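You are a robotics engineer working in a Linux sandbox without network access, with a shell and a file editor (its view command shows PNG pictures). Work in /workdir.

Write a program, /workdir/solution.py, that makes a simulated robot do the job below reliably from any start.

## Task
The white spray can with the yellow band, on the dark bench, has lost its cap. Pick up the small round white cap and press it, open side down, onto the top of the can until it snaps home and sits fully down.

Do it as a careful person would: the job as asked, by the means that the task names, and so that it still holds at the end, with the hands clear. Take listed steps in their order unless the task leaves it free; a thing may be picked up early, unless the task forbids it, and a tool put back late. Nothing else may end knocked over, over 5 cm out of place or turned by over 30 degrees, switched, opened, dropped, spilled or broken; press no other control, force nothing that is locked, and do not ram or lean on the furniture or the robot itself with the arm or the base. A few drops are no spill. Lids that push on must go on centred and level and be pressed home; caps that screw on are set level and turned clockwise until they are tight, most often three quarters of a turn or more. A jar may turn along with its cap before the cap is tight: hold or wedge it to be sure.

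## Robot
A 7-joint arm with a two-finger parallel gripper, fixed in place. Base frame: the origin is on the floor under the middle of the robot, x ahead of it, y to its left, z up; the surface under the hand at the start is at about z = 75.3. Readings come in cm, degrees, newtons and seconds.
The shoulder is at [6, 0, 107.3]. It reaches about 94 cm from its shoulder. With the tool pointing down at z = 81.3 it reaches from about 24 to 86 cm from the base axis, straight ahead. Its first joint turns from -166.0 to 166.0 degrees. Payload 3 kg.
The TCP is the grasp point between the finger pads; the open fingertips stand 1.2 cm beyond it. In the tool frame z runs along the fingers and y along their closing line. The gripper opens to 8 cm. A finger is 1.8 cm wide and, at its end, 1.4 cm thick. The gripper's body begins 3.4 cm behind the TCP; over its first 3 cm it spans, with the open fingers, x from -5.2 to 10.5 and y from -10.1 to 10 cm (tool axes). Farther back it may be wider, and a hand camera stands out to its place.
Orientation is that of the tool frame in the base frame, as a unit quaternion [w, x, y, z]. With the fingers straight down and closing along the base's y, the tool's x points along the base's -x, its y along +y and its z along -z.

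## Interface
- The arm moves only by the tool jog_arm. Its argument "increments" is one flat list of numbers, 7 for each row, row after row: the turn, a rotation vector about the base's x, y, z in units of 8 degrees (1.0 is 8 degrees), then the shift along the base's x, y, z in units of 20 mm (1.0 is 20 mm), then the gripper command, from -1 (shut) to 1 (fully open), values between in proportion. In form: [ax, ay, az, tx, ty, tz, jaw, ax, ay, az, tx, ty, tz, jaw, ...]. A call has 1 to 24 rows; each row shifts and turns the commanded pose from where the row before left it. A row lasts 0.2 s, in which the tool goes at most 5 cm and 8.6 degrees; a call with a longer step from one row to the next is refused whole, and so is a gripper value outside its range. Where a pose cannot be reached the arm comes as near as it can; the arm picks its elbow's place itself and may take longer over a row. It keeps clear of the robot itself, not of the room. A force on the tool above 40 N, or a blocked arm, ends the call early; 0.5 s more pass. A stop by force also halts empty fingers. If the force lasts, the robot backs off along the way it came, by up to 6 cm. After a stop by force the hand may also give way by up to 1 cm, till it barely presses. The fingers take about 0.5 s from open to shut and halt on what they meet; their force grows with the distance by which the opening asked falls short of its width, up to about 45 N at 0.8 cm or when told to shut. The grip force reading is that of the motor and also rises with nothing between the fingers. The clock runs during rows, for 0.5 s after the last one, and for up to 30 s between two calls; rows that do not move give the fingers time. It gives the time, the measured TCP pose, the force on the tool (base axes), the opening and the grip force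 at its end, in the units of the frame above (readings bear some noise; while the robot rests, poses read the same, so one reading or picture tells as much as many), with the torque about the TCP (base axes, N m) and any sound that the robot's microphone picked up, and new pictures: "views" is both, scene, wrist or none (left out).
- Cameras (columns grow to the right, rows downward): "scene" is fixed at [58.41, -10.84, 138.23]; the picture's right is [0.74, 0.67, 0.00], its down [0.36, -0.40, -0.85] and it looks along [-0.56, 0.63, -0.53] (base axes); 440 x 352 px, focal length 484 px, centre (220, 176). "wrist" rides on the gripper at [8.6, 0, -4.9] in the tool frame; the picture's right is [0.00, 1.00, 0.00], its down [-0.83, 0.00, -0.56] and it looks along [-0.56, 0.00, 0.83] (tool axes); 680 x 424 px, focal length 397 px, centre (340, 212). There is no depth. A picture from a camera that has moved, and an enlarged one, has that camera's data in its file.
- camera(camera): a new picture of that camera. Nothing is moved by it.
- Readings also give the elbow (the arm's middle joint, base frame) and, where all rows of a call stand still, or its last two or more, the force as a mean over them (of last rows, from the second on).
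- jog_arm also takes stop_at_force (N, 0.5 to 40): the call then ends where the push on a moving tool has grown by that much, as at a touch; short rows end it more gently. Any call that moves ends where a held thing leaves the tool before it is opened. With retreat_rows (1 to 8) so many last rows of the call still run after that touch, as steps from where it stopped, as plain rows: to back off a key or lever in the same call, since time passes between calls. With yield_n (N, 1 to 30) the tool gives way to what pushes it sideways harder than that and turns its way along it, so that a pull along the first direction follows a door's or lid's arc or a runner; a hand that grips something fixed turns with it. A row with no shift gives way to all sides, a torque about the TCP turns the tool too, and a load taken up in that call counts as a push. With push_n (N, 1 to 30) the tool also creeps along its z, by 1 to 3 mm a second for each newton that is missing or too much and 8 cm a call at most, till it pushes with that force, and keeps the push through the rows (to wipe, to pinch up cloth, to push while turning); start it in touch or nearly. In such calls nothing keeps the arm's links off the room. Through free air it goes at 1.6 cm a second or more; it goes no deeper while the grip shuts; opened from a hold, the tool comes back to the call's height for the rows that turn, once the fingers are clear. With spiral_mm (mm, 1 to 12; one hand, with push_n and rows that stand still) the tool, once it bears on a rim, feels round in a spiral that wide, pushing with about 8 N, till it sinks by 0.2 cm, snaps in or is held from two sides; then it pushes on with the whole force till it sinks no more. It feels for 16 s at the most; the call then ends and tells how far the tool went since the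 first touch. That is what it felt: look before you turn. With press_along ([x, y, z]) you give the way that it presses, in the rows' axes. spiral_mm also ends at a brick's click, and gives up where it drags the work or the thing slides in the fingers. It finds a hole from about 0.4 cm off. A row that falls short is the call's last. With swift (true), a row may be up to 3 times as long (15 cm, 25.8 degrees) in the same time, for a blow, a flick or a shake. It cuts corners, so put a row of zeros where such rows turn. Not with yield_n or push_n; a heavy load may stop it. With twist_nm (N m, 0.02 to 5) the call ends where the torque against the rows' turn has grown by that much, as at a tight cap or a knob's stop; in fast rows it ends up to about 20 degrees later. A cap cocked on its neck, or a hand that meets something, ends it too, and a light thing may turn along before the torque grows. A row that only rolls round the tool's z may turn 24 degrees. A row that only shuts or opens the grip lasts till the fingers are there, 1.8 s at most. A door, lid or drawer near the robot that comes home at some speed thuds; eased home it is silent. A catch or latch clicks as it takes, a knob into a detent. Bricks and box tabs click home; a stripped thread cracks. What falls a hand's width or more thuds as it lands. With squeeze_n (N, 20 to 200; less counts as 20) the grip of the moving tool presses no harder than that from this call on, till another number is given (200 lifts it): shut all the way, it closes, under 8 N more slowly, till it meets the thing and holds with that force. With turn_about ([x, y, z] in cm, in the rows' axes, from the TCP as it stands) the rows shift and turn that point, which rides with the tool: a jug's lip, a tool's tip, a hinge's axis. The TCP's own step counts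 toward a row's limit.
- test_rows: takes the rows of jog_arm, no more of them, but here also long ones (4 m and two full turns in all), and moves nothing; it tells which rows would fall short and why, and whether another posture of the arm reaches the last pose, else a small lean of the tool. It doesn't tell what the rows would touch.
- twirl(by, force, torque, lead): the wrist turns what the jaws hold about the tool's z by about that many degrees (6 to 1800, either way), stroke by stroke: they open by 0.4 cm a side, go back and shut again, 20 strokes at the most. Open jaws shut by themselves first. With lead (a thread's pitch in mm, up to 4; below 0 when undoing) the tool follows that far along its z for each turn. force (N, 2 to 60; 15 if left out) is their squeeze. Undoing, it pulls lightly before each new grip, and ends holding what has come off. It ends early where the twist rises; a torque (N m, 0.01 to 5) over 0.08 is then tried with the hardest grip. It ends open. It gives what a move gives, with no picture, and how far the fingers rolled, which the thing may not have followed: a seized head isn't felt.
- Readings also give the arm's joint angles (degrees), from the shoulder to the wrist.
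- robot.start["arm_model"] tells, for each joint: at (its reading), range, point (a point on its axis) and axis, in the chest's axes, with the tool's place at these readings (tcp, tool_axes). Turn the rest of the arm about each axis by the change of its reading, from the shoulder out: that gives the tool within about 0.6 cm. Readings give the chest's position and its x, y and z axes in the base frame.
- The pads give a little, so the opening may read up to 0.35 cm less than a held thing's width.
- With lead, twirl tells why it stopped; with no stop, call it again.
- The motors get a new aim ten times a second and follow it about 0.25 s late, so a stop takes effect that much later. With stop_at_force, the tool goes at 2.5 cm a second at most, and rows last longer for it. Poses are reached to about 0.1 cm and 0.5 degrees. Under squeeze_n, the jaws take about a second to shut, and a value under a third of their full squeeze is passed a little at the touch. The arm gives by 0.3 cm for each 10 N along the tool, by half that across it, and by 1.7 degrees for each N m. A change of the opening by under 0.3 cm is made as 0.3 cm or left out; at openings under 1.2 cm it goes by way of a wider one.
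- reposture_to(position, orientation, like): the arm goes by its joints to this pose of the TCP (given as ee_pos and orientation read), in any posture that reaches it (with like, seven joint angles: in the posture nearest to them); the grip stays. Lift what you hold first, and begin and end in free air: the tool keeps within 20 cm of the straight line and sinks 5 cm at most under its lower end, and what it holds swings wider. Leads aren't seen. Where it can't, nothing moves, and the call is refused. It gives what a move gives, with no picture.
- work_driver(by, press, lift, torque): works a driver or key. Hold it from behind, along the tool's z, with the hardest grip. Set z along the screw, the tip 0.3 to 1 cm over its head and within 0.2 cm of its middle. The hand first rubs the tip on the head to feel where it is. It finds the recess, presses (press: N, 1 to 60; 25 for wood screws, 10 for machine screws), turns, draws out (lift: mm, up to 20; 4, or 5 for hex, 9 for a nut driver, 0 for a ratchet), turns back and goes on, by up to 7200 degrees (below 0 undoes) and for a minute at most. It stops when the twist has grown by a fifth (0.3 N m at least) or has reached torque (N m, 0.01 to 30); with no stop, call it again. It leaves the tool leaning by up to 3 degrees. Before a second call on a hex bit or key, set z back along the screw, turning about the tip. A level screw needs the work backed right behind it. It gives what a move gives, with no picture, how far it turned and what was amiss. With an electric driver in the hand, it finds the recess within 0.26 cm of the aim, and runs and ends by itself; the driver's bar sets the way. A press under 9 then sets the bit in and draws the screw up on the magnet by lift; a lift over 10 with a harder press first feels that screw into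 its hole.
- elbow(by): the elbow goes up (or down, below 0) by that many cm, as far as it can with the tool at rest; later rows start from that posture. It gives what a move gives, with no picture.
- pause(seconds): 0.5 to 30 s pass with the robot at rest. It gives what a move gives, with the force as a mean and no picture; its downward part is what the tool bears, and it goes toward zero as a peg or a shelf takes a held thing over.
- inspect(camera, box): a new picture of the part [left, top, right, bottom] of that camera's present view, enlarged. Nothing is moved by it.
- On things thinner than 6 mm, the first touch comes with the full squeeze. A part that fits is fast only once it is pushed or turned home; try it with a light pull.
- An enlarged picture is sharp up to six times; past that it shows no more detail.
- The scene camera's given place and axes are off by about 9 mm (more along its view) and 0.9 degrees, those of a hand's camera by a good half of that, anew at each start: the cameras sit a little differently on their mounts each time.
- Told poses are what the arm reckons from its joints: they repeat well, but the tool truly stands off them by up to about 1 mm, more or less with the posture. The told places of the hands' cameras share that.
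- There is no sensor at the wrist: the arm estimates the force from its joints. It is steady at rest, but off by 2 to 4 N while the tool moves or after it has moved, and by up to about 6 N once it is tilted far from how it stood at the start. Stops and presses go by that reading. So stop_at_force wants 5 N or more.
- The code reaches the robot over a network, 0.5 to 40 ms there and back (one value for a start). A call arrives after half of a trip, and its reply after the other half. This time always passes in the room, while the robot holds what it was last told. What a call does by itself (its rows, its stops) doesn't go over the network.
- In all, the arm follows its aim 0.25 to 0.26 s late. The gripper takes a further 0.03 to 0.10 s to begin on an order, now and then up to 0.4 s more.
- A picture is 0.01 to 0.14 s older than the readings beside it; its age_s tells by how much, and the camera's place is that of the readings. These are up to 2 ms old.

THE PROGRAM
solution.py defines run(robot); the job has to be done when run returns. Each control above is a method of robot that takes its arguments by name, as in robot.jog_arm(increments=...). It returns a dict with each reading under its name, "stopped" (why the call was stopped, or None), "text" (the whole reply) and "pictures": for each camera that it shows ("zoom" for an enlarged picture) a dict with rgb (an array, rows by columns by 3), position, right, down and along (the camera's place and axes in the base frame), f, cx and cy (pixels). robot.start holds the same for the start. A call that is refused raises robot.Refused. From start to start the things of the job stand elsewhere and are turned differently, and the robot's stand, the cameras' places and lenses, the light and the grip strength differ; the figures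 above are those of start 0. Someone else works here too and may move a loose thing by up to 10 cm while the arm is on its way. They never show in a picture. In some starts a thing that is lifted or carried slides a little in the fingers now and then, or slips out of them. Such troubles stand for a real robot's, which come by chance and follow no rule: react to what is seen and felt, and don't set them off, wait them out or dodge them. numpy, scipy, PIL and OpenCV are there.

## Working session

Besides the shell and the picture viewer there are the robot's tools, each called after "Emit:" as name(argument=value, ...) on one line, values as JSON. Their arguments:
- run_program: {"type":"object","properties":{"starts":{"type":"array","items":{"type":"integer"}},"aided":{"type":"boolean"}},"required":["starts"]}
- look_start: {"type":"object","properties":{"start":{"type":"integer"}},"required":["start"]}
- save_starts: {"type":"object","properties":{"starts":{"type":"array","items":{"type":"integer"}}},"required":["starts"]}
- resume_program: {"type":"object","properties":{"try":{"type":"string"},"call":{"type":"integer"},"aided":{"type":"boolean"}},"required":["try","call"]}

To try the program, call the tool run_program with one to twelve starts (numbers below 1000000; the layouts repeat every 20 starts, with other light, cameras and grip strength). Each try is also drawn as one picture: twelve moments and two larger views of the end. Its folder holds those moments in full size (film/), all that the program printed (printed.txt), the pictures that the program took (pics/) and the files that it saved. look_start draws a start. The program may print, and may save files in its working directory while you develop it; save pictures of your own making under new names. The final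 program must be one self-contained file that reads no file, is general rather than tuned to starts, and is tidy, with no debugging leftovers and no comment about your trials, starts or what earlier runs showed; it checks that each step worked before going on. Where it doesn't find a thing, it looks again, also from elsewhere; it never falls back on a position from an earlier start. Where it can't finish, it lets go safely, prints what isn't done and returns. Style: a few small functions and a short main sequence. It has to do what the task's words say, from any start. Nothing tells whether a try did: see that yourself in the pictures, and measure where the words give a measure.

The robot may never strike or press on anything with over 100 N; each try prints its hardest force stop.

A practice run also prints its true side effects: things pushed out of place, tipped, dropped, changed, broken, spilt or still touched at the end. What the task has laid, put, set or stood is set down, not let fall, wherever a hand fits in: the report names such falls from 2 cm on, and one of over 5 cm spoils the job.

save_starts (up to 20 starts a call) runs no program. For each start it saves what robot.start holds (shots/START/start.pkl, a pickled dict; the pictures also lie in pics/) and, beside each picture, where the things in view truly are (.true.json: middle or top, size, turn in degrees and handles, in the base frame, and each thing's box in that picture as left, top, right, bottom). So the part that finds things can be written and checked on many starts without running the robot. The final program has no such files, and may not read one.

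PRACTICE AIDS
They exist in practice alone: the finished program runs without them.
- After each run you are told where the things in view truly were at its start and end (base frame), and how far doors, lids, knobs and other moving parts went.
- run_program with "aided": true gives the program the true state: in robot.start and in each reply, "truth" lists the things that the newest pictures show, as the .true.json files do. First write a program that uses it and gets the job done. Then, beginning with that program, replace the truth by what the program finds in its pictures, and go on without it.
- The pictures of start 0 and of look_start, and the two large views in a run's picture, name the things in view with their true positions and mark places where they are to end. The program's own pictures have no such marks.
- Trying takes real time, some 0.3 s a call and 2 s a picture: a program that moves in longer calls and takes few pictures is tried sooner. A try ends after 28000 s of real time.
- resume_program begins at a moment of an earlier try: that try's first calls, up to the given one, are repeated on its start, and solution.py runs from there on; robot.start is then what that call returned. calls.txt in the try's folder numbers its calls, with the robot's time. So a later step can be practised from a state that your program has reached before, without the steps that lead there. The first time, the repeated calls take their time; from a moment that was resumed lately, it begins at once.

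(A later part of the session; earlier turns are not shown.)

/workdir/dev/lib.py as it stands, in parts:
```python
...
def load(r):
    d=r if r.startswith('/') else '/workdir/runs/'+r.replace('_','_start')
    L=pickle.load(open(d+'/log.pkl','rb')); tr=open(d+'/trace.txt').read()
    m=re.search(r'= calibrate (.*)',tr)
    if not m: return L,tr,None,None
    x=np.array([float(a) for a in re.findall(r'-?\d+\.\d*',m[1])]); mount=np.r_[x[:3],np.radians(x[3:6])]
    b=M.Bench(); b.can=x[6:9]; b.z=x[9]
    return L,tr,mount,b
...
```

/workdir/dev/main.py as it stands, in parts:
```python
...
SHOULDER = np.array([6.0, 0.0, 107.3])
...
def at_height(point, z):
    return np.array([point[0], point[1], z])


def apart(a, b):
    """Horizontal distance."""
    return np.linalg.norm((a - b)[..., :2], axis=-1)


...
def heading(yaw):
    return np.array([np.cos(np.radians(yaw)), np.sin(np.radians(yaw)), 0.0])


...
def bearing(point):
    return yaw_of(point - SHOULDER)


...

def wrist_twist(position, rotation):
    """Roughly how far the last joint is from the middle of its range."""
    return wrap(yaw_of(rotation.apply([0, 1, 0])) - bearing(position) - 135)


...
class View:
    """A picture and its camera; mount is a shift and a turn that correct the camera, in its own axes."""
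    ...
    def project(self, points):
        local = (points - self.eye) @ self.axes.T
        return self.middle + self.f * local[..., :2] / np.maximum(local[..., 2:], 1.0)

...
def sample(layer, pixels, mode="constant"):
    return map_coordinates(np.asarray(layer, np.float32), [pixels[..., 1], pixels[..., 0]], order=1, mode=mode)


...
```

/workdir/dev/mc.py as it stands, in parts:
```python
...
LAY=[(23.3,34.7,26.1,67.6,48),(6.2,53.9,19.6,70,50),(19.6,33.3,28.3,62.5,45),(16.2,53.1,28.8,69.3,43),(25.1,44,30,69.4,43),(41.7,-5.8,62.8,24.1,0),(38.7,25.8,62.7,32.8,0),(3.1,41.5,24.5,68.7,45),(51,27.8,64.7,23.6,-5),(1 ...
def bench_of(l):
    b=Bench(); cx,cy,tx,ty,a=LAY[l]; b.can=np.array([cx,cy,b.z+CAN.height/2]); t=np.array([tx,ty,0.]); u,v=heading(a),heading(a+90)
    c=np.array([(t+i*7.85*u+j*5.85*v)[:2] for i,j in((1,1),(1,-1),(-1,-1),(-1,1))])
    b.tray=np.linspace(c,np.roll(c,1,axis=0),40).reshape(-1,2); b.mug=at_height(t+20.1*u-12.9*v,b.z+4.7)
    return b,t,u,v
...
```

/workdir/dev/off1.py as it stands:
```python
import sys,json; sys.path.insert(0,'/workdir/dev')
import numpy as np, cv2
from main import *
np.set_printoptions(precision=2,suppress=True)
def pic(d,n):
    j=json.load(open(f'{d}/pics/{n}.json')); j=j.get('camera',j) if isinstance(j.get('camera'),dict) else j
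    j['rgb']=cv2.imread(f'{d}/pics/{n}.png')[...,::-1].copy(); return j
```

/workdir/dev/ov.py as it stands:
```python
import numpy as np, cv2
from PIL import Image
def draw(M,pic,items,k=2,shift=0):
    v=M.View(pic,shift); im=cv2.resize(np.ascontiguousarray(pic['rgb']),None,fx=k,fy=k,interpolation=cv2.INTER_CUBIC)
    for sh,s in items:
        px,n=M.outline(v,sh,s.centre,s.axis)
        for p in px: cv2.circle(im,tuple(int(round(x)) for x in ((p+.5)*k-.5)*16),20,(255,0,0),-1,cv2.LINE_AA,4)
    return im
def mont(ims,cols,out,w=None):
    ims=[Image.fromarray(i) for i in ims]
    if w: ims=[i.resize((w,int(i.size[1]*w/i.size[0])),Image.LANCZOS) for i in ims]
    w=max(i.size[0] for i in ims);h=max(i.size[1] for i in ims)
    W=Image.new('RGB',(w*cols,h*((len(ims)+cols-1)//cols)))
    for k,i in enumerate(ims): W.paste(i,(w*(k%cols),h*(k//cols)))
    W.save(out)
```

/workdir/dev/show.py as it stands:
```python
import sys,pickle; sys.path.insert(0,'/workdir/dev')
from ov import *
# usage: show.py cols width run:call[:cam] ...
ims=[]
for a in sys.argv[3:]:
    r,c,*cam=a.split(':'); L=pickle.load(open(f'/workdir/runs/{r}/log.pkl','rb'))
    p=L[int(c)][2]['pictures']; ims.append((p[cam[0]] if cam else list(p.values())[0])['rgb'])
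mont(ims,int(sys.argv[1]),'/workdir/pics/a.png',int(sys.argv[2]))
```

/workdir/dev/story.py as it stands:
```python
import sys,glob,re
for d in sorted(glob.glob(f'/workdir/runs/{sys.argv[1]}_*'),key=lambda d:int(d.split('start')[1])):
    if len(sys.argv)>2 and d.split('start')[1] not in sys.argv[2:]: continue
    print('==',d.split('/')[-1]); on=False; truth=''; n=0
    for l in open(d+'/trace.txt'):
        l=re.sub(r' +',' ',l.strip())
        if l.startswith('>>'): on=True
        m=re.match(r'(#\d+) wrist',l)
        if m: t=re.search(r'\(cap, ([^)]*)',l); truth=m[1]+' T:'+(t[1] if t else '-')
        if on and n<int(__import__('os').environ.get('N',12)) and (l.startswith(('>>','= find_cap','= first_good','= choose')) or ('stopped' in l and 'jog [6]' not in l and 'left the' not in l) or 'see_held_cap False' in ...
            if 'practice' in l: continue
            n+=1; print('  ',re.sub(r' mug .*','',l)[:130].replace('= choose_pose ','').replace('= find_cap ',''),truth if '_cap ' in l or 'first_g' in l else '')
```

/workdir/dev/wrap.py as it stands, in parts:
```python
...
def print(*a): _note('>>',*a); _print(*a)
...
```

Emit:
run_program(starts=[2000,2002,2004,2006,2007,2012,2014,2018], aided=true)

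```text
start 2000: the program ran to its end; ended at 373 s after 207 calls; force stops 0; side effects: none; picture: runs/032_start2000/film.png
truly, at the start (base frame, cm): spray can middle [23.3, 34.7, 81.9], turned 58.0 degrees; piercing punch middle [-19.1, 59.8, 86.1], turned 43.0 degrees; piercing punch middle [-13.9, 66.7, 86.1], turned -155.0 degrees; piercing punch middle [-7.9, 73.2, 86.1], turned 48.0 degrees
truly, at the end (base frame, cm): spray can middle [23.4, 34.8, 81.9], turned 58.0 degrees; spray can cap middle [23.4, 34.8, 89.3], turned 149.0 degrees; cotton rag middle [42.3, 56.1, 74.3], its own corners [[46.0, 44.0, 74.3], [54.4, 59.7, 74.3], [38.7, 68.0, 74.3], [30.7, 52.4, 74.3]], 100% lying open; counting tray middle [26.1, 67.6, 75.9], turned 48.0 degrees
Setback: the cap slipped out of the fingers.
practice: placed end 6.8
Setback: the cap slipped out of the fingers.
Setback: the cap slipped out of the fingers.
Done: the cap has snapped home and sits fully down on the can.

start 2002: the program ran to its end; ended at 316 s after 173 calls; force stops 0; side effects: rag was pushed out of place; picture: runs/032_start2002/film.png
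truly, at the start (base frame, cm): spray can middle [19.6, 33.3, 83.0], turned -139.0 degrees; spray can cap middle [28.3, 62.5, 77.5], turned 45.0 degrees; counting tray middle [28.3, 62.5, 77.0], turned 45.0 degrees; cotton rag middle [41.1, 49.8, 75.4], its own corners [[43.4, 37.4, 75.4], [53.5, 52.1, 75.4], [38.7, 62.0, 75.4], [28.9, 47.6, 75.4]], 100% lying open
truly, at the end (base frame, cm): spray can middle [19.5, 33.3, 83.0], turned -139.0 degrees; spray can cap middle [19.5, 33.3, 90.4], turned -172.0 degrees; cotton rag middle [25.6, 32.4, 77.1], its own corners [[21.6, 29.5, 75.4], [27.2, 27.8, 75.4], [24.2, 36.3, 75.4], [23.5, 32.8, 75.6]], 32% lying open; counting tray middle [28.3, 62.5, 77.0], turned 45.0 degrees
practice: placed end 7.1
Setback: the cap is not where it was seen.
Setback: a pose was out of reach.
Done: the cap has snapped home and sits fully down on the can.

start 2004: the program ran to its end; ended at 703 s after 284 calls; force stops 0; side effects: none; picture: runs/032_start2004/film.png
truly, at the start (base frame, cm): spray can middle [25.1, 44.0, 81.8], turned 110.0 degrees; cotton rag middle [42.4, 56.3, 74.2], its own corners [[44.2, 43.8, 74.2], [54.8, 58.1, 74.2], [40.5, 68.5, 74.2], [30.1, 54.5, 74.2]], 100% lying open; spray can cap middle [30.0, 69.4, 76.4], turned 43.0 degrees; counting tray middle [30.0, 69.4, 75.8], turned 43.0 degrees; mug middle [53.5, 73.6, 78.8], turned 43.0 degrees
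truly, at the end (base frame, cm): spray can middle [25.1, 44.0, 81.8], turned 110.0 degrees; spray can cap middle [25.1, 44.0, 89.2], turned -134.0 degrees; cotton rag middle [44.3, 55.1, 74.2], its own corners [[47.9, 43.1, 74.2], [56.3, 58.7, 74.2], [40.6, 67.0, 74.2], [32.5, 51.4, 74.2]], 100% lying open; counting tray middle [30.0, 69.4, 75.8], turned 43.0 degrees
practice: placed end 7.0
Setback: the cap is not where it was seen.
Setback: the cap is nowhere to be seen.
Setback: the cap is nowhere to be seen.
Done: the cap has snapped home and sits fully down on the can.

start 2006: the program ran to its end; ended at 183 s after 123 calls; force stops 0; side effects: spray can/cap tipped; picture: runs/032_start2006/film.png
truly, at the start (base frame, cm): spray can middle [38.7, 25.8, 81.8], turned 152.0 degrees; cotton rag middle [62.7, 14.8, 74.1], its own corners [[55.5, 4.4, 74.1], [73.0, 7.6, 74.1], [69.7, 25.1, 74.1], [52.5, 21.9, 74.1]], 100% lying open; spray can cap middle [62.7, 32.8, 76.3], turned 0.0 degrees; counting tray middle [62.7, 32.8, 75.8], turned 0.0 degrees
truly, at the end (base frame, cm): spray can middle [38.7, 25.8, 81.8], turned 152.0 degrees; spray can cap middle [49.6, 11.4, 75.9], turned 7.0 degrees; cotton rag middle [63.1, 14.8, 74.1], its own corners [[56.1, 4.3, 74.1], [73.6, 7.8, 74.1], [69.9, 25.2, 74.1], [52.7, 21.6, 74.1]], 100% lying open; counting tray middle [62.7, 32.8, 75.8], turned 0.0 degrees; mug middle [82.7, 19.8, 78.8], turned 0.0 degrees
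Setback: the cap slipped out of the fingers.
Setback: the cap slipped out of the fingers.
Setback: there is no room to grasp the cap.
Setback: there is no room to grasp the cap.
Setback: there is no room to grasp the cap.
Setback: there is no room to grasp the cap.
Setback: there is no room to grasp the cap.
Setback: there is no room to grasp the cap.
Setback: there is no room to grasp the cap.
Setback: there is no room to grasp the cap.
Not done: the cap has not snapped home on the can.

start 2007: the program ran to its end; ended at 741 s after 233 calls; force stops 0; side effects: spray can/cap tipped; picture: runs/032_start2007/film.png
truly, at the start (base frame, cm): spray can middle [3.1, 41.5, 82.7], turned 43.0 degrees; spray can cap middle [24.5, 68.7, 77.3], turned 45.0 degrees; counting tray middle [24.5, 68.7, 76.8], turned 45.0 degrees; cotton rag middle [37.2, 56.0, 75.1], its own corners [[39.5, 43.6, 75.1], [49.7, 58.2, 75.1], [35.0, 68.2, 75.1], [25.0, 53.8, 75.1]], 100% lying open
truly, at the end (base frame, cm): spray can middle [3.1, 41.5, 82.7], turned 43.0 degrees; cotton rag middle [37.2, 56.0, 75.1], its own corners [[39.5, 43.6, 75.1], [49.7, 58.2, 75.1], [35.0, 68.2, 75.1], [25.0, 53.8, 75.1]], 100% lying open
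practice: placed end 7.1
Setback: the cap is nowhere to be seen.
Setback: the cap is nowhere to be seen.
Setback: the cap is nowhere to be seen.
Not done: the cap has not snapped home on the can.

start 2012: the program ran to its end; ended at 233 s after 141 calls; force stops 0; side effects: none; picture: runs/032_start2012/film.png
truly, at the start (base frame, cm): spray can middle [13.3, 40.1, 82.9], turned 111.0 degrees; piercing punch middle [-16.0, 62.5, 87.1], turned 42.0 degrees; piercing punch middle [-10.5, 69.3, 87.1], turned -157.0 degrees; piercing punch middle [-4.3, 75.6, 87.1], turned 46.0 degrees; piercing punch middle [1.8, 82.4, 87.1], turned 6.0 degrees
truly, at the end (base frame, cm): spray can middle [13.3, 40.1, 82.9], turned 111.0 degrees; spray can cap middle [13.3, 40.1, 90.3], turned 123.0 degrees; piercing punch middle [-10.5, 69.3, 87.1], turned -157.0 degrees; piercing punch middle [-16.0, 62.5, 87.1], turned 42.0 degrees; counting tray middle [29.5, 69.1, 76.9], turned 47.0 degrees; cotton rag middle [42.6, 56.7, 75.3], its own corners [[45.3, 44.4, 75.3], [55.0, 59.3, 75.3], [39.9, 68.9, 75.3], [30.5, 54.2, 75.3]], 100% lying open; piercing punch middle [-4.3, 75.6, 87.1], turned 46.0 degrees
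practice: placed end 6.5
Done: the cap has snapped home and sits fully down on the can.

start 2014: the program ran to its end; ended at 262 s after 150 calls; force stops 0; side effects: none; picture: runs/032_start2014/film.png
truly, at the start (base frame, cm): spray can middle [34.0, 35.1, 82.0], turned 176.0 degrees; piercing punch middle [-16.1, 66.3, 86.2], turned 35.0 degrees; piercing punch middle [-10.0, 72.5, 86.2], turned -163.0 degrees; piercing punch middle [-3.1, 78.1, 86.2], turned 40.0 degrees
truly, at the end (base frame, cm): spray can middle [34.0, 35.1, 82.0], turned 176.0 degrees; spray can cap middle [34.0, 35.1, 89.4], turned -115.0 degrees; cotton rag middle [41.4, 54.1, 74.3], its own corners [[42.7, 41.5, 74.3], [54.0, 55.3, 74.3], [40.1, 66.4, 74.3], [29.1, 52.9, 74.3]], 100% lying open; counting tray middle [29.8, 67.8, 76.0], turned 40.0 degrees; mug middle [53.4, 70.9, 79.0], turned 40.0 degrees
practice: placed end 6.8
Setback: stopped in row 8: the arm was blocked (arm near the robot's body); the commanded pose is now the measured one.
Done: the cap has snapped home and sits fully down on the can.

start 2018: the program ran to its end; ended at 224 s after 128 calls; force stops 0; side effects: none; picture: runs/032_start2018/film.png
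truly, at the start (base frame, cm): spray can middle [23.1, 30.4, 82.7], turned 65.0 degrees; cotton rag middle [37.0, 55.6, 75.0], its own corners [[39.1, 43.2, 75.0], [49.4, 57.6, 75.0], [34.9, 67.8, 75.0], [24.8, 53.6, 75.0]], 100% lying open
truly, at the end (base frame, cm): spray can middle [23.2, 30.4, 82.7], turned 66.0 degrees; spray can cap middle [23.2, 30.4, 90.1], turned 135.0 degrees; cotton rag middle [41.5, 56.2, 75.0], its own corners [[45.2, 44.2, 75.0], [53.5, 60.0, 75.0], [37.7, 68.1, 75.0], [30.0, 52.6, 75.0]], 100% lying open
practice: placed end 7.0
Done: the cap has snapped home and sits fully down on the can.
```

```bash
cd /workdir; cat > dev/rag.py <<'E'
import sys,glob,pickle,numpy as np
from scipy.spatial.transform import Rotation
for d in sorted(sum((glob.glob(f'/workdir/runs/{a}_*') for a in sys.argv[1:]),[])):
    try: L=pickle.load(open(d+'/log.pkl','rb'))
    except Exception: continue
    last=None; low=[]; out=[]
    for i,(n,kw,r) in enumerate(L):
        if n=='jog_arm' and kw.get('squeeze_n') and r['ee_pos'][2]<85:
            R=Rotation.from_quat(np.roll(r['orientation'],-1)); low.append(f"#{i} {'rel' if r['width']>6.5 else 'grasp'} lean{np.degrees(np.arcsin(R.apply([1,0,0])[2])):.0f} {r['ee_pos']} Fz={r['contact_force'][2]}")
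        for t in r.get('truth',[]):
            if t['name']=='cotton rag':
                c=np.array(t['centre'])
                if last is not None and np.linalg.norm(c-last)>0.25: out.append(f'   #{i} {last}->{c} {low}')
                last=c; low=[]
    if out: print(d.split('/')[-1]); print('\n'.join(out))
E
python3 dev/rag.py 032 025 026 024 023
```

```text
032_start2000
   #30 [39.6 55.7 74.3]->[41.7 56.4 74.3] []
   #98 [41.7 56.4 74.3]->[42.3 56.1 74.3] []
032_start2002
   #29 [41.1 49.8 75.4]->[40.3 52.9 75.3] []
   #44 [40.3 52.9 75.3]->[40.  50.5 76.1] []
   #45 [40.  50.5 76.1]->[35.3 45.1 76.1] []
   #46 [35.3 45.1 76.1]->[35.4 45.  75.5] []
   #47 [35.4 45.  75.5]->[35.3 46.6 75.7] []
   #49 [35.4 46.6 75.7]->[35.5 46.3 75.6] []
   #145 [35.5 46.3 75.6]->[35.6 44.6 75.6] []
   #158 [35.7 44.4 75.5]->[38.3 38.4 82.5] []
   #160 [38.2 38.4 82.5]->[25.4 33.3 78.2] []
   #162 [25.5 33.2 78. ]->[25.6 32.4 77.1] []
032_start2004
   #232 [42.4 56.3 74.2]->[44.2 55.1 74.2] []
032_start2006
   #29 [62.7 14.8 74.1]->[63.1 14.8 74.1] []
032_start2018
   #29 [37.  55.6 75. ]->[41.5 56.2 75. ] []
```

View /workdir/runs/032_start2002/film.png

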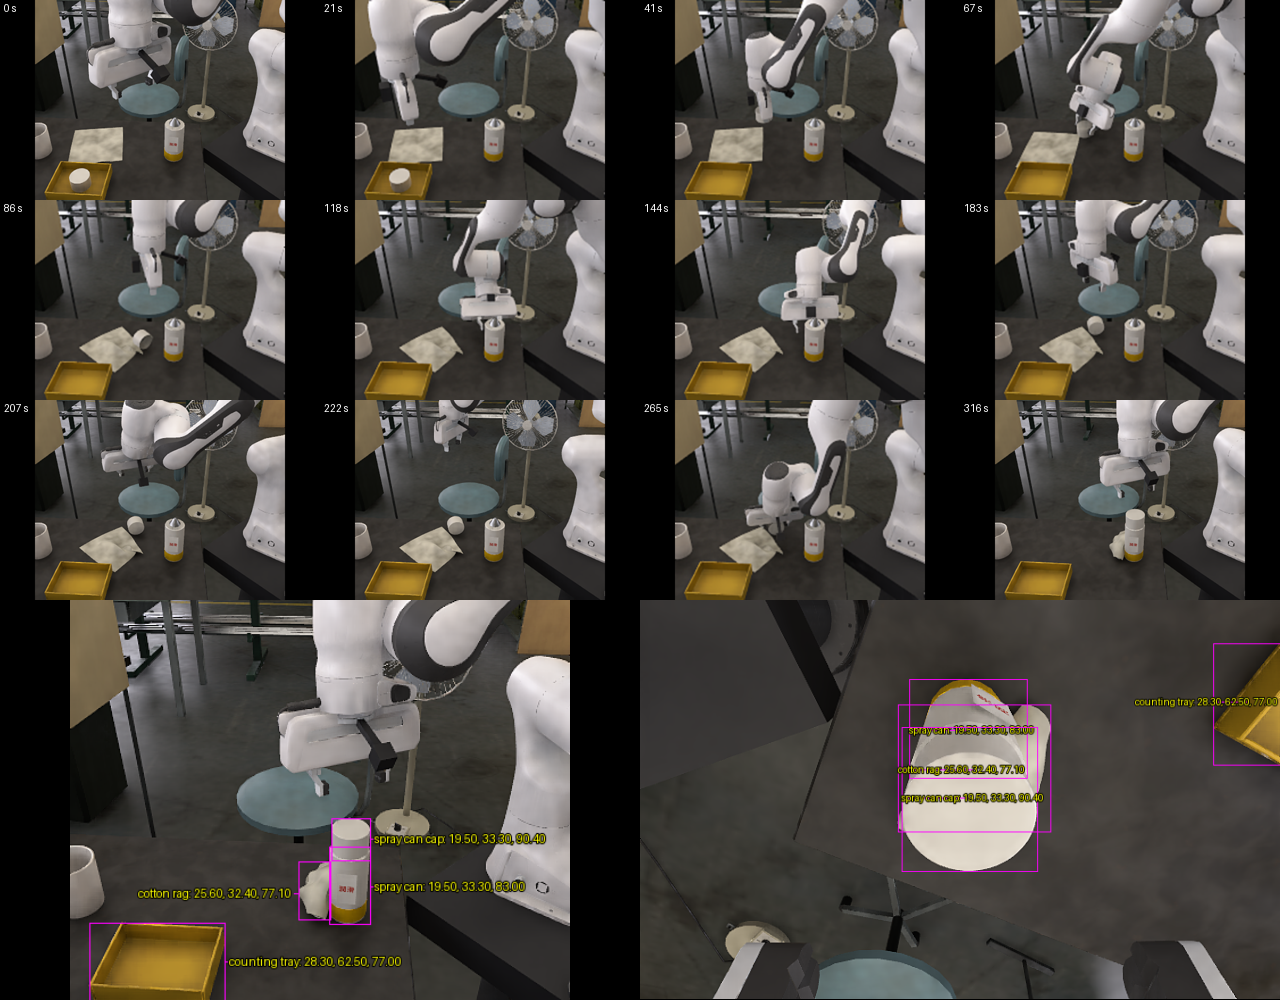

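```bash
cd /workdir; for s in 2000 2002 2018 2006; do echo == $s; grep -v ' test ' runs/032_start$s/trace.txt | tr -s ' ' | cut -c1-170 | grep -m1 -A7 'set the cap down'; done; grep -h 'set the cap down' runs/02[3-6]_*/trace.txt | tr -s ' ' | cut -c30-140 | head -40; N=14 python3 dev/story.py 032 2004 2006 2007 2014
```

```text
== 2000
 = choose_pose set the cap down [28.83 51.12 76.68] yaw 66 lean -0 room 2.23 mug [48.58 72.99 78.66]
#27 jog [] t=37.9 p=[26.2, 67.55, 83.59] F=[-1.3, -0.3, -1.7] w=5.95 
#28 jog [] t=39.7 p=[28.79, 51.02, 83.48] F=[-1.8, 0.4, 0.9] w=5.95 
#29 jog [10] t=42.4 p=[28.85, 51.13, 78.02] F=[-1.1, -1.1, 1.2] w=5.95 
#30 jog [6] t=45.4 p=[28.89, 51.14, 76.73] F=[-1.8, -1.1, 0.2] w=5.95 {stopped: stopped in row 12: the force on the tool changed by as much as was ask}
#31 jog [30] t=46.7 p=[28.89, 51.13, 76.73] F=[-1.5, -0.9, -0.2] w=8.0 
#32 jog [] t=48.9 p=[28.88, 51.07, 99.62] F=[-0.4, 0.1, -1.0] w=8.0 
#34 jog [] t=49.8 p=[26.74, 46.53, 99.57] F=[-0.1, -0.6, -0.4] w=8.0 
== 2002
 = choose_pose set the cap down [39.88 38.55 77.87] yaw 62 lean -0 room 3.48 mug [51.09 66.4 79.86]
#26 jog [] t=38.2 p=[28.47, 62.35, 84.71] F=[-0.5, 0.1, -0.9] w=5.94 
#27 jog [] t=40.5 p=[39.94, 38.39, 84.73] F=[-1.0, -0.1, -0.8] w=5.94 
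#28 jog [10] t=43.2 p=[39.91, 38.47, 79.27] F=[-1.5, 0.4, -0.5] w=5.94 
#29 jog [6] t=46.0 p=[39.95, 38.45, 77.98] F=[-0.5, 0.6, 0.0] w=5.94 {stopped: stopped in row 12: the force on the tool changed by as much as was ask}
#30 jog [30] t=47.4 p=[39.95, 38.45, 77.98] F=[-0.5, 0.7, -1.3] w=8.01 
#31 jog [] t=49.5 p=[39.89, 38.39, 100.75] F=[-1.5, -0.5, -2.5] w=8.01 
#33 jog [] t=50.5 p=[36.55, 34.84, 100.73] F=[-0.1, 0.6, -1.0] w=8.01 
== 2018
 = choose_pose set the cap down [27.76 51.64 77.5 ] yaw 67 lean -0 room 2.30 mug [47.02 72.34 79.37]
#26 jog [] t=36.9 p=[24.38, 68.49, 84.3] F=[0.8, 0.2, -0.4] w=5.94 
#27 jog [] t=38.6 p=[27.8, 51.61, 84.27] F=[0.2, 1.8, 0.9] w=5.94 
#28 jog [10] t=41.3 p=[27.75, 51.69, 78.99] F=[0.9, 0.4, 0.6] w=5.94 
#29 jog [6] t=44.2 p=[27.84, 51.72, 77.6] F=[0.5, -1.0, 1.3] w=5.94 {stopped: stopped in row 12: the force on the tool changed by as much as was ask}
#30 jog [30] t=45.5 p=[27.81, 51.67, 77.59] F=[0.3, -0.5, 1.8] w=7.99 
#31 jog [] t=47.7 p=[27.82, 51.55, 100.35] F=[0.3, 0.9, 0.1] w=7.99 
#33 jog [] t=48.6 p=[25.79, 47.05, 100.26] F=[2.1, 0.5, 1.0] w=7.99 
== 2006
 = choose_pose set the cap down [51.87 11.96 76.67] yaw 22 lean -0 room 3.61 mug [81.54 19.89 78.58]
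#26 jog [] t=34.5 p=[62.65, 32.95, 83.53] F=[-0.1, -1.2, -1.9] w=5.94 
#27 jog [] t=36.6 p=[51.77, 12.09, 83.58] F=[0.6, 1.9, -0.2] w=5.94 
#28 jog [10] t=39.3 p=[51.8, 12.13, 78.1] F=[1.2, 0.6, 1.5] w=5.94 
#29 jog [6] t=42.0 p=[51.79, 12.1, 76.7] F=[0.8, -1.0, -0.9] w=5.94 {stopped: stopped in row 11: the force on the tool changed by as much as was ask}
#30 jog [30] t=43.3 p=[51.81, 12.08, 76.71] F=[0.8, -0.4, -1.0] w=7.99 
#31 jog [] t=45.4 p=[51.81, 12.08, 99.61] F=[2.9, 0.3, 0.6] w=7.99 
#33 jog [] t=46.3 p=[46.95, 10.72, 99.56] F=[2.3, -0.4, 0.2] w=7.99 
wn [32.57 41.02 79.26] yaw 64 lean 60 room 3.09 mug [52.08 74.01 79.95]
wn [33.21 45.53 79.14] yaw -208 lean -2 room 3.01 mug [50.98 66.5 79.41]
wn [20.79 39.92 77.42] yaw 82 lean 60 room 3.35 mug None
wn [20.23 36.96 76.63] yaw 82 lean 60 room 3.60 mug None
wn [15.8 41.62 77.27] yaw 65 lean 60 room 2.74 mug [49.34 70.33 78.57]
wn [39.22 39.28 77.81] yaw -237 lean 60 room 2.37 mug [50.52 67.05 79.58]
wn [39.42 39.28 77.83] yaw -237 lean 60 room 2.47 mug [50.51 66.72 79.56]
wn [39.95 39.14 77.5 ] yaw 33 lean 60 room 3.95 mug [50.19 66.09 79.82]
wn [31.92 46.72 77.04] yaw 5 lean 60 room 3.56 mug [49.43 70.25 78.6 ]
wn [20.58 48.54 78.51] yaw 63 lean -3 room 3.79 mug [52.46 69.96 78.94]
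wn [16.87 41.27 77.31] yaw 63 lean 60 room 3.58 mug [52.46 69.96 78.94]
wn [16.81 41.09 76.81] yaw 63 lean 60 room 3.08 mug [52.46 69.96 78.94]
wn [29.32 44.45 77.85] yaw 6 lean 60 room 4.60 mug [47.23 69.98 78.95]
wn [52.67 8.96 78.53] yaw -45 lean 60 room 3.12 mug [81.68 11.03 79.89]
== 032_start2004
   = first_good [61.58 52.09 76.16] [ 0.64 -0.68 0.36] 0.58 #69 T:31.5, 47.3, 77.1, 90
   None #69 T:31.5, 47.3, 77.1, 90
   = first_good [31.83 46.79 78.06] [ 0.37 -0.93 0.04] 0.97 #69 T:31.5, 47.3, 77.1, 90
   [31.83 46.79 78.06] [-0.37 0.93 -0.04] 0.97 #69 T:31.5, 47.3, 77.1, 90
   = first_good [28.94 68.05 75.82] [-0.42 -0.85 0.3 ] 0.60 #73 T:31.5, 47.3, 77.1, 90
   None #73 T:31.5, 47.3, 77.1, 90
   = first_good [31.85 46.78 78.03] [ 0.37 -0.93 0.04] 0.97 #73 T:31.5, 47.3, 77.1, 90
   [31.85 46.78 78.03] [-0.37 0.93 -0.04] 0.97 #73 T:31.5, 47.3, 77.1, 90
   = first_good [49.73 45.35 77.03] [-0.43 -0.73 0.54] 0.71 #77 T:31.5, 47.3, 77.1, 90
   None #77 T:31.5, 47.3, 77.1, 90
   = first_good [31.88 46.76 78. ] [ 0.37 -0.93 0.04] 0.96 #77 T:31.5, 47.3, 77.1, 90
   [31.88 46.76 78. ] [-0.37 0.93 -0.04] 0.96 #77 T:31.5, 47.3, 77.1, 90
   = first_good [73. 39.86 75.53] [-0.64 -0.33 0.69] 0.61 #81 T:31.5, 47.3, 77.1, 90
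   None #81 T:31.5, 47.3, 77.1, 90
== 032_start2006
   >> Setback: the cap slipped out of the fingers. 
   = first_good [47.6 25.65 76.08] [0.02 0.04 1. ] 0.96 #50 T:47.7, 25.6, 75.9, 180
   [47.6 25.65 76.08] [-0.02 -0.04 -1. ] 0.96 #50 T:47.7, 25.6, 75.9, 180
   = first_good [47.69 25.76 75.93] [0.05 0.03 1. ] 0.93 #53 T:47.7, 25.6, 75.9, 180
   [47.69 25.76 75.93] [-0.05 -0.03 -1. ] 0.93 #53 T:47.7, 25.6, 75.9, 180
   grasp the cap [47.69 25.76 76.73] yaw -201 lean -30 room 0.08 
   = first_good [47.7 25.62 76.05] [ 0.02 -0.01 -1. ] 0.99 #58 T:47.7, 25.6, 75.9, 180
   set the cap down [53.47 8.86 77.08] yaw -38 lean 60 room 7.83 
   = first_good [52.41 8.69 77.28] [-0.79 0.61 -0. ] 1.00 #72 T:52.5, 8.7, 77.0, 90
   [52.41 8.69 77.28] [-0.79 0.61 -0. ] 1.00 #72 T:52.5, 8.7, 77.0, 90
   grasp the cap [52.41 8.69 79.67] yaw 52 lean -0 room 7.17 
   = first_good [52.47 8.67 77.13] [-0.79 0.61 0. ] 0.95 #77 T:52.5, 8.7, 77.0, 90
   set the cap down [44.54 20.72 79.13] yaw -221 lean -30 room 0.99 
   >> Setback: the cap slipped out of the fingers. 
== 032_start2007
   = first_good [19.02 74.29 78.21] [-0.97 0.23 0.01] 0.70 #69 T:6.7, 46.3, 78.0, 90
   None #69 T:6.7, 46.3, 78.0, 90
   = first_good [14.81 44.25 81.35] [-0.48 -0.06 0.88] 0.83 #69 T:6.7, 46.3, 78.0, 90
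   [14.81 44.25 81.35] [-0.48 -0.06 0.88] 0.83 #69 T:6.7, 46.3, 78.0, 90
   = first_good [ 6.79 46.21 78.14] [-0.77 0.64 0.01] 0.79 #73 T:6.7, 46.3, 78.0, 90
   [ 6.79 46.21 78.14] [ 0.77 -0.64 -0.01] 0.79 #73 T:6.7, 46.3, 78.0, 90
   = first_good [18.85 74.12 77.98] [-0.97 0.24 -0. ] 0.68 #76 T:6.7, 46.3, 78.0, 90
   None #76 T:6.7, 46.3, 78.0, 90
   = first_good [ 4.01 41.65 86.1 ] [-0.49 0.03 0.87] 0.91 #76 T:6.7, 46.3, 78.0, 90
   [ 4.01 41.65 86.1 ] [-0.49 0.03 0.87] 0.91 #76 T:6.7, 46.3, 78.0, 90
   = first_good [17.79 71.59 78.43] [-0.97 0.25 0. ] 0.72 #80 T:6.7, 46.3, 78.0, 90
   None #80 T:6.7, 46.3, 78.0, 90
   = first_good [ 6.8 46.15 78.12] [-0.77 0.64 0.02] 0.69 #83 T:6.7, 46.3, 78.0, 90
   None #83 T:6.7, 46.3, 78.0, 90
== 032_start2014
   = first_good [27.6 34.41 77.45] [-0.08 1. 0. ] 0.98 #77 T:27.6, 34.5, 77.2, 90
   [27.6 34.41 77.45] [ 0.08 -1. -0. ] 0.98 #77 T:27.6, 34.5, 77.2, 90
   grasp the cap [26.41 34.32 79.53] yaw 5 lean -30 room 0.93 
   = first_good [27.53 34.49 77.34] [ 0.08 -1. -0. ] 1.00 #82 T:27.6, 34.5, 77.2, 90
   #83 jog [8] t=142.5 p=[26.48, 34.32, 83.08] F=[1.3, -2.6, 0.8] w=6.96 {stopped: "stopped in row 8: the arm was blocked (arm near t 
   >> Setback: stopped in row 8: the arm was blocked (arm near the robot's body); the commanded pose is now the measured one. 
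   = first_good [27.59 34.47 77.45] [-0.09 1. 0.01] 0.99 #87 T:27.6, 34.5, 77.2, 90
   [27.59 34.47 77.45] [ 0.09 -1. -0.01] 0.99 #87 T:27.6, 34.5, 77.2, 90
   grasp the cap [25.52 34.29 78.65] yaw -175 lean 60 room 2.36 
   = first_good [27.57 34.55 77.39] [ 0.08 -1. -0.01] 1.00 #92 T:27.6, 34.5, 77.2, 90
   set the cap down [19.35 45.84 79.55] yaw -267 lean -0 room 3.32 
   = first_good [19.23 46.62 77.52] [ 1. 0.05 -0. ] 0.98 #105 T:19.3, 46.7, 77.2, 90
   [19.23 46.62 77.52] [-1. -0.05 0. ] 0.98 #105 T:19.3, 46.7, 77.2, 90
   grasp the cap [19.23 46.62 77.92] yaw 3 lean -30 room 5.76 
```

```bash
cd /workdir; python3 dev/show.py 3 560 032_start2000:16 032_start2002:16 032_start2018:16 032_start2006:16 032_start2007:16 032_start2014:16 2>&1 | tail -1; for s in 2000 2002 2018 2006 2007 2014; do grep -B4 -m1 find_tray_rim runs/032_start$s/trace.txt | grep -o '^#[0-9]* wrist'; done
```

```text
IndexError: list index out of range
#17 wrist
#16 wrist
#16 wrist
#16 wrist
#16 wrist
#24 wrist
```

```bash
cd /workdir; grep -v ' test ' runs/032_start2002/trace.txt | tr -s ' ' | cut -c1-150 | awk '/^#34 /,/^#47 /'; echo; grep -v ' test ' runs/032_start2002/trace.txt | tr -s ' ' | cut -c1-150 | awk '/^#143 /,/^#160 /'
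```

```text
#34 wrist [(can, 19.6, 33.3, 83.0, 0), (cap, 40.0, 38.6, 77.1, 0), (ray, 28.3, 62.5, 77.0, 0)]
 = first_good [39.93 38.54 77.22] [ 0.01 -0. 1. ] 1.00
 = find_cap [39.93 38.54 77.22] [ 0.01 -0. 1. ] 1.00
 = find_can None
 = find_tray_rim [28.34 62.64] [15.7 12. ]
#35 jog [30] t=53.1 p=[36.56, 34.85, 100.76] F=[0.0, 0.0, -1.1] w=7.0 
 = choose_pose grasp the cap [39.93 38.54 78.02] yaw -266 lean -30 room 1.37 mug [50.92 66.95 79.9 ]
#37 jog [] t=55.1 p=[39.86, 38.49, 95.8] F=[-2.4, -0.2, 0.8] w=7.0 
#38 jog [10] t=60.7 p=[39.89, 38.49, 83.0] F=[-2.1, -0.6, -0.5] w=7.0 
#39 wrist [(can, 19.6, 33.3, 83.0, 0), (cap, 40.0, 38.6, 77.1, 0), (ray, 28.3, 62.5, 77.0, 0)]
 = first_good [40.03 38.51 77.22] [ 0. -0.01 1. ] 1.00
#40 jog [8] t=65.5 p=[40.05, 38.48, 78.04] F=[-1.0, 0.6, -0.4] w=7.0 
#41 jog [30] t=66.8 p=[40.05, 38.48, 78.05] F=[-1.0, 0.5, -0.6] w=5.88 
 = choose_pose set the cap down [31.14 40.36 78.23] yaw 3 lean 60 room 4.57 mug [50.92 66.95 79.9 ]
#44 jog [] t=70.3 p=[40.07, 38.51, 84.77] F=[-3.0, -0.3, -2.0] w=5.88 
#45 jog [] t=74.0 p=[31.1, 40.46, 84.83] F=[-0.3, -0.5, -2.2] w=5.88 
#46 jog [10] t=76.6 p=[31.13, 40.37, 79.75] F=[-0.8, 1.6, -1.1] w=5.88 
#47 jog [6] t=79.5 p=[31.17, 40.39, 78.34] F=[-0.6, 1.5, 0.3] w=5.88 {stopped: stopped in row 12: the force on the tool changed by as much as was ask}

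#143 jog [] t=272.5 p=[40.29, 39.2, 84.72] F=[-2.7, 0.0, -2.5] w=5.74 
#144 jog [10] t=275.3 p=[40.27, 39.21, 79.0] F=[-1.0, -1.1, -1.4] w=5.74 
#145 jog [6] t=278.2 p=[40.3, 39.27, 77.69] F=[-1.2, -1.6, 0.0] w=5.74 {stopped: stopped in row 12: the force on the tool changed by as much as was as
#146 jog [30] t=279.6 p=[40.3, 39.25, 77.67] F=[-1.1, -1.9, -1.3] w=8.01 
#147 jog [] t=281.7 p=[40.29, 39.27, 100.77] F=[-2.0, 0.0, -2.6] w=8.01 
#149 jog [] t=283.8 p=[36.62, 35.15, 100.78] F=[-1.6, 1.5, -0.6] w=8.01 
#150 wrist [(can, 19.5, 33.2, 83.0, 0), (cap, 40.1, 39.1, 77.6, 7), (ray, 28.3, 62.5, 77.0, 0)]
 = first_good [40.28 38.98 77.67] [-0.12 0.04 0.99] 0.93
 = find_cap [40.28 38.98 77.67] [-0.12 0.04 0.99] 0.93
 = find_can None
 = find_tray_rim [28.49 62.42] [15.7 11.9]
#151 jog [30] t=286.4 p=[36.63, 35.15, 100.79] F=[-1.5, 1.7, -0.5] w=7.0 
 = choose_pose grasp the cap [40.28 38.98 78.46] yaw -19 lean -0 room 3.94 mug [51.1 66.93 79.8 ]
#153 jog [] t=289.7 p=[40.22, 38.92, 95.7] F=[-1.8, -0.9, -1.1] w=7.0 
#154 jog [10] t=295.1 p=[40.2, 38.97, 83.36] F=[-1.2, -0.1, 0.5] w=7.0 
#155 wrist [(can, 19.5, 33.2, 83.0, 0), (cap, 40.1, 39.1, 77.6, 7), (ray, 28.3, 62.5, 77.0, 0)]
 = first_good [40.2 39.01 77.74] [-0.12 0.03 0.99] 0.96
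#156 jog [8] t=299.9 p=[40.19, 38.92, 78.34] F=[-0.9, 1.2, -0.5] w=7.0 
#157 jog [30] t=301.2 p=[40.24, 38.88, 78.36] F=[-0.6, 1.2, -0.9] w=5.82 
#158 jog [] t=302.9 p=[40.16, 38.9, 94.91] F=[-1.5, 0.5, -1.6] w=5.8 
#159 wrist [(can, 19.5, 33.2, 83.0, 0), (cap, 40.1, 39.0, 94.2, 7), (ray, 28.3, 62.5, 77.0, 0)]
 = first_good [40.12 38.92 94.31] [-0.13 0.03 0.99] 1.00
 = see_held_cap True [ 0.05 -0. 0.6 ] [ 0.14 -0.01 -0.99] 1.00
#160 jog [] t=305.1 p=[19.79, 33.2, 94.88] F=[0.1, 2.1, 0.0] w=5.8 
```

```bash
cd /workdir; cat > dev/ragtest.py <<'E'
import sys; sys.argv=['x','main']
from mc import *
from off1 import pic
import glob,os
tiles=[]
for d in sorted(glob.glob('/workdir/runs/02[89]_*')+glob.glob('/workdir/runs/030_*')):
    s=int(d.split('start')[1]); b,t,u,v=bench_of(s%20)
    names=[os.path.basename(f)[:-4] for f in sorted(glob.glob(d+'/pics/*_wrist.png'))][1:]
    P=[pic(d,n) for n in names]
    k=next(i for i,p in enumerate(P) if p['position'][2]<92)   # near view
    z=P[k]['position'][2]-4.9-5-2.9
    i0=next(i for i,p in enumerate(P) if abs(p['right'][2])>.1)
    views=[View(p) for p in P[i0-1:i0+3]+[P[k-1]]]
    g=np.mgrid[-45:15:0.4,-45:15:0.4].transpose(1,2,0); pts=at_height(t,z)+g[...,:1]*u+g[...,1:]*v
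    r=t-18*v; a=LAY[s%20][4]+10.5; m=np.maximum(abs((pts-r)@heading(a)),abs((pts-r)@heading(a+90)))
    vote=sum(sample(np.where(w.pale&(w.value>140),1.,-1.),w.project(pts)) for w in views)
    val=np.array([sample(w.value,w.project(pts)) for w in views])
    rv=val[:,m<7.5]; rv=rv[rv>0]
    mid=bearing((t+b.mug)/2); q=pts-SHOULDER; area=(abs(q@heading(mid)-50)<9)&(abs(q@heading(mid+90))<12)
    bv=val[:,area&(m>10)&(apart(pts,b.can)>14)]; bv=bv[bv>0]
    print(s,'rag',np.percentile(rv,[15,50]).round(),'bench',np.percentile(bv,[50,70]).round() if len(bv) else None,'found',(vote[m<8.3]>0).mean().round(2),end=' | ')
    im=np.full(vote.shape+(3,),110,np.uint8); im[vote>0]=255; im[vote<0]=20; im[abs(m-8.9)<.25]=(0,0,255); im[area,0]=200
    cv2.putText(im,str(s),(2,12),0,.4,(0,255,0)); tiles.append(np.pad(im,((2,2),(2,2),(0,0))))
cv2.imwrite('/workdir/pics/ragmap.png',np.vstack([np.hstack(tiles[i:i+8]) for i in range(0,32,8)]))
E
cd dev; python3 ragtest.py
```

```text
2000 rag [210. 230.] bench [78. 82.] found 1.0 | 2001 rag [200. 224.] bench [79. 81.] found 0.97 | 2002 rag [186. 206.] bench [66. 70.] found 1.0 | 2003 rag [162. 184.] bench [63. 66.] found 0.98 | 2004 rag [189. 212.] bench [71. 74.] found 1.0 | 2005 rag [189. 213.] bench [75. 84.] found 1.0 | 2006 rag [181. 201.] bench [64. 68.] found 1.0 | 2007 rag [162. 235.] bench [82. 85.] found 0.9 | 2008 rag [186. 204.] bench [71. 73.] found 0.79 | 2009 rag [209. 227.] bench [77. 80.] found 1.0 | 2010 rag [182. 200.] bench [62. 65.] found 1.0 | 2011 rag [215. 245.] bench [81. 85.] found 1.0 | 2012 rag [168. 185.] bench [64. 68.] found 0.93 | 2013 rag [186. 207.] bench [64. 66.] found 0.94 | 2014 rag [218. 239.] bench [80. 85.] found 1.0 | 2015 rag [153. 171.] bench [54. 56.] found 0.91 | 2016 rag [176. 193.] bench [68.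 71.] found 1.0 | 2017 rag [180. 201.] bench [62. 63.] found 1.0 | 2018 rag [166. 187.] bench [65. 68.] found 1.0 | 2019 rag [212. 234.] bench [84. 85.] found 0.89 | 123984 rag [199. 220.] bench [75. 77.] found 1.0 | 205725 rag [187. 208.] bench [68. 73.] found 1.0 | 31540 rag [168. 183.] bench [57. 60.] found 1.0 | 318406 rag [175. 194.] bench [64. 67.] found 0.95 | 402187 rag [169. 196.] bench [71. 75.] found 0.99 | 48221 rag [191. 217.] bench [75. 78.] found 0.97 | 555668 rag [179. 199.] bench [71. 74.] found 0.84 | 610949 rag [209. 237.] bench [82. 84.] found 1.0 | 734830 rag [203. 226.] bench [71. 75.] found 1.0 | 77302 rag [179. 196.] bench [63. 67.] found 1.0 | 889111 rag [200. 225.] bench [73. 76.] found 1.0 | 90463 rag [172. 194.] bench [66. 68.] found 0.95 | 
```

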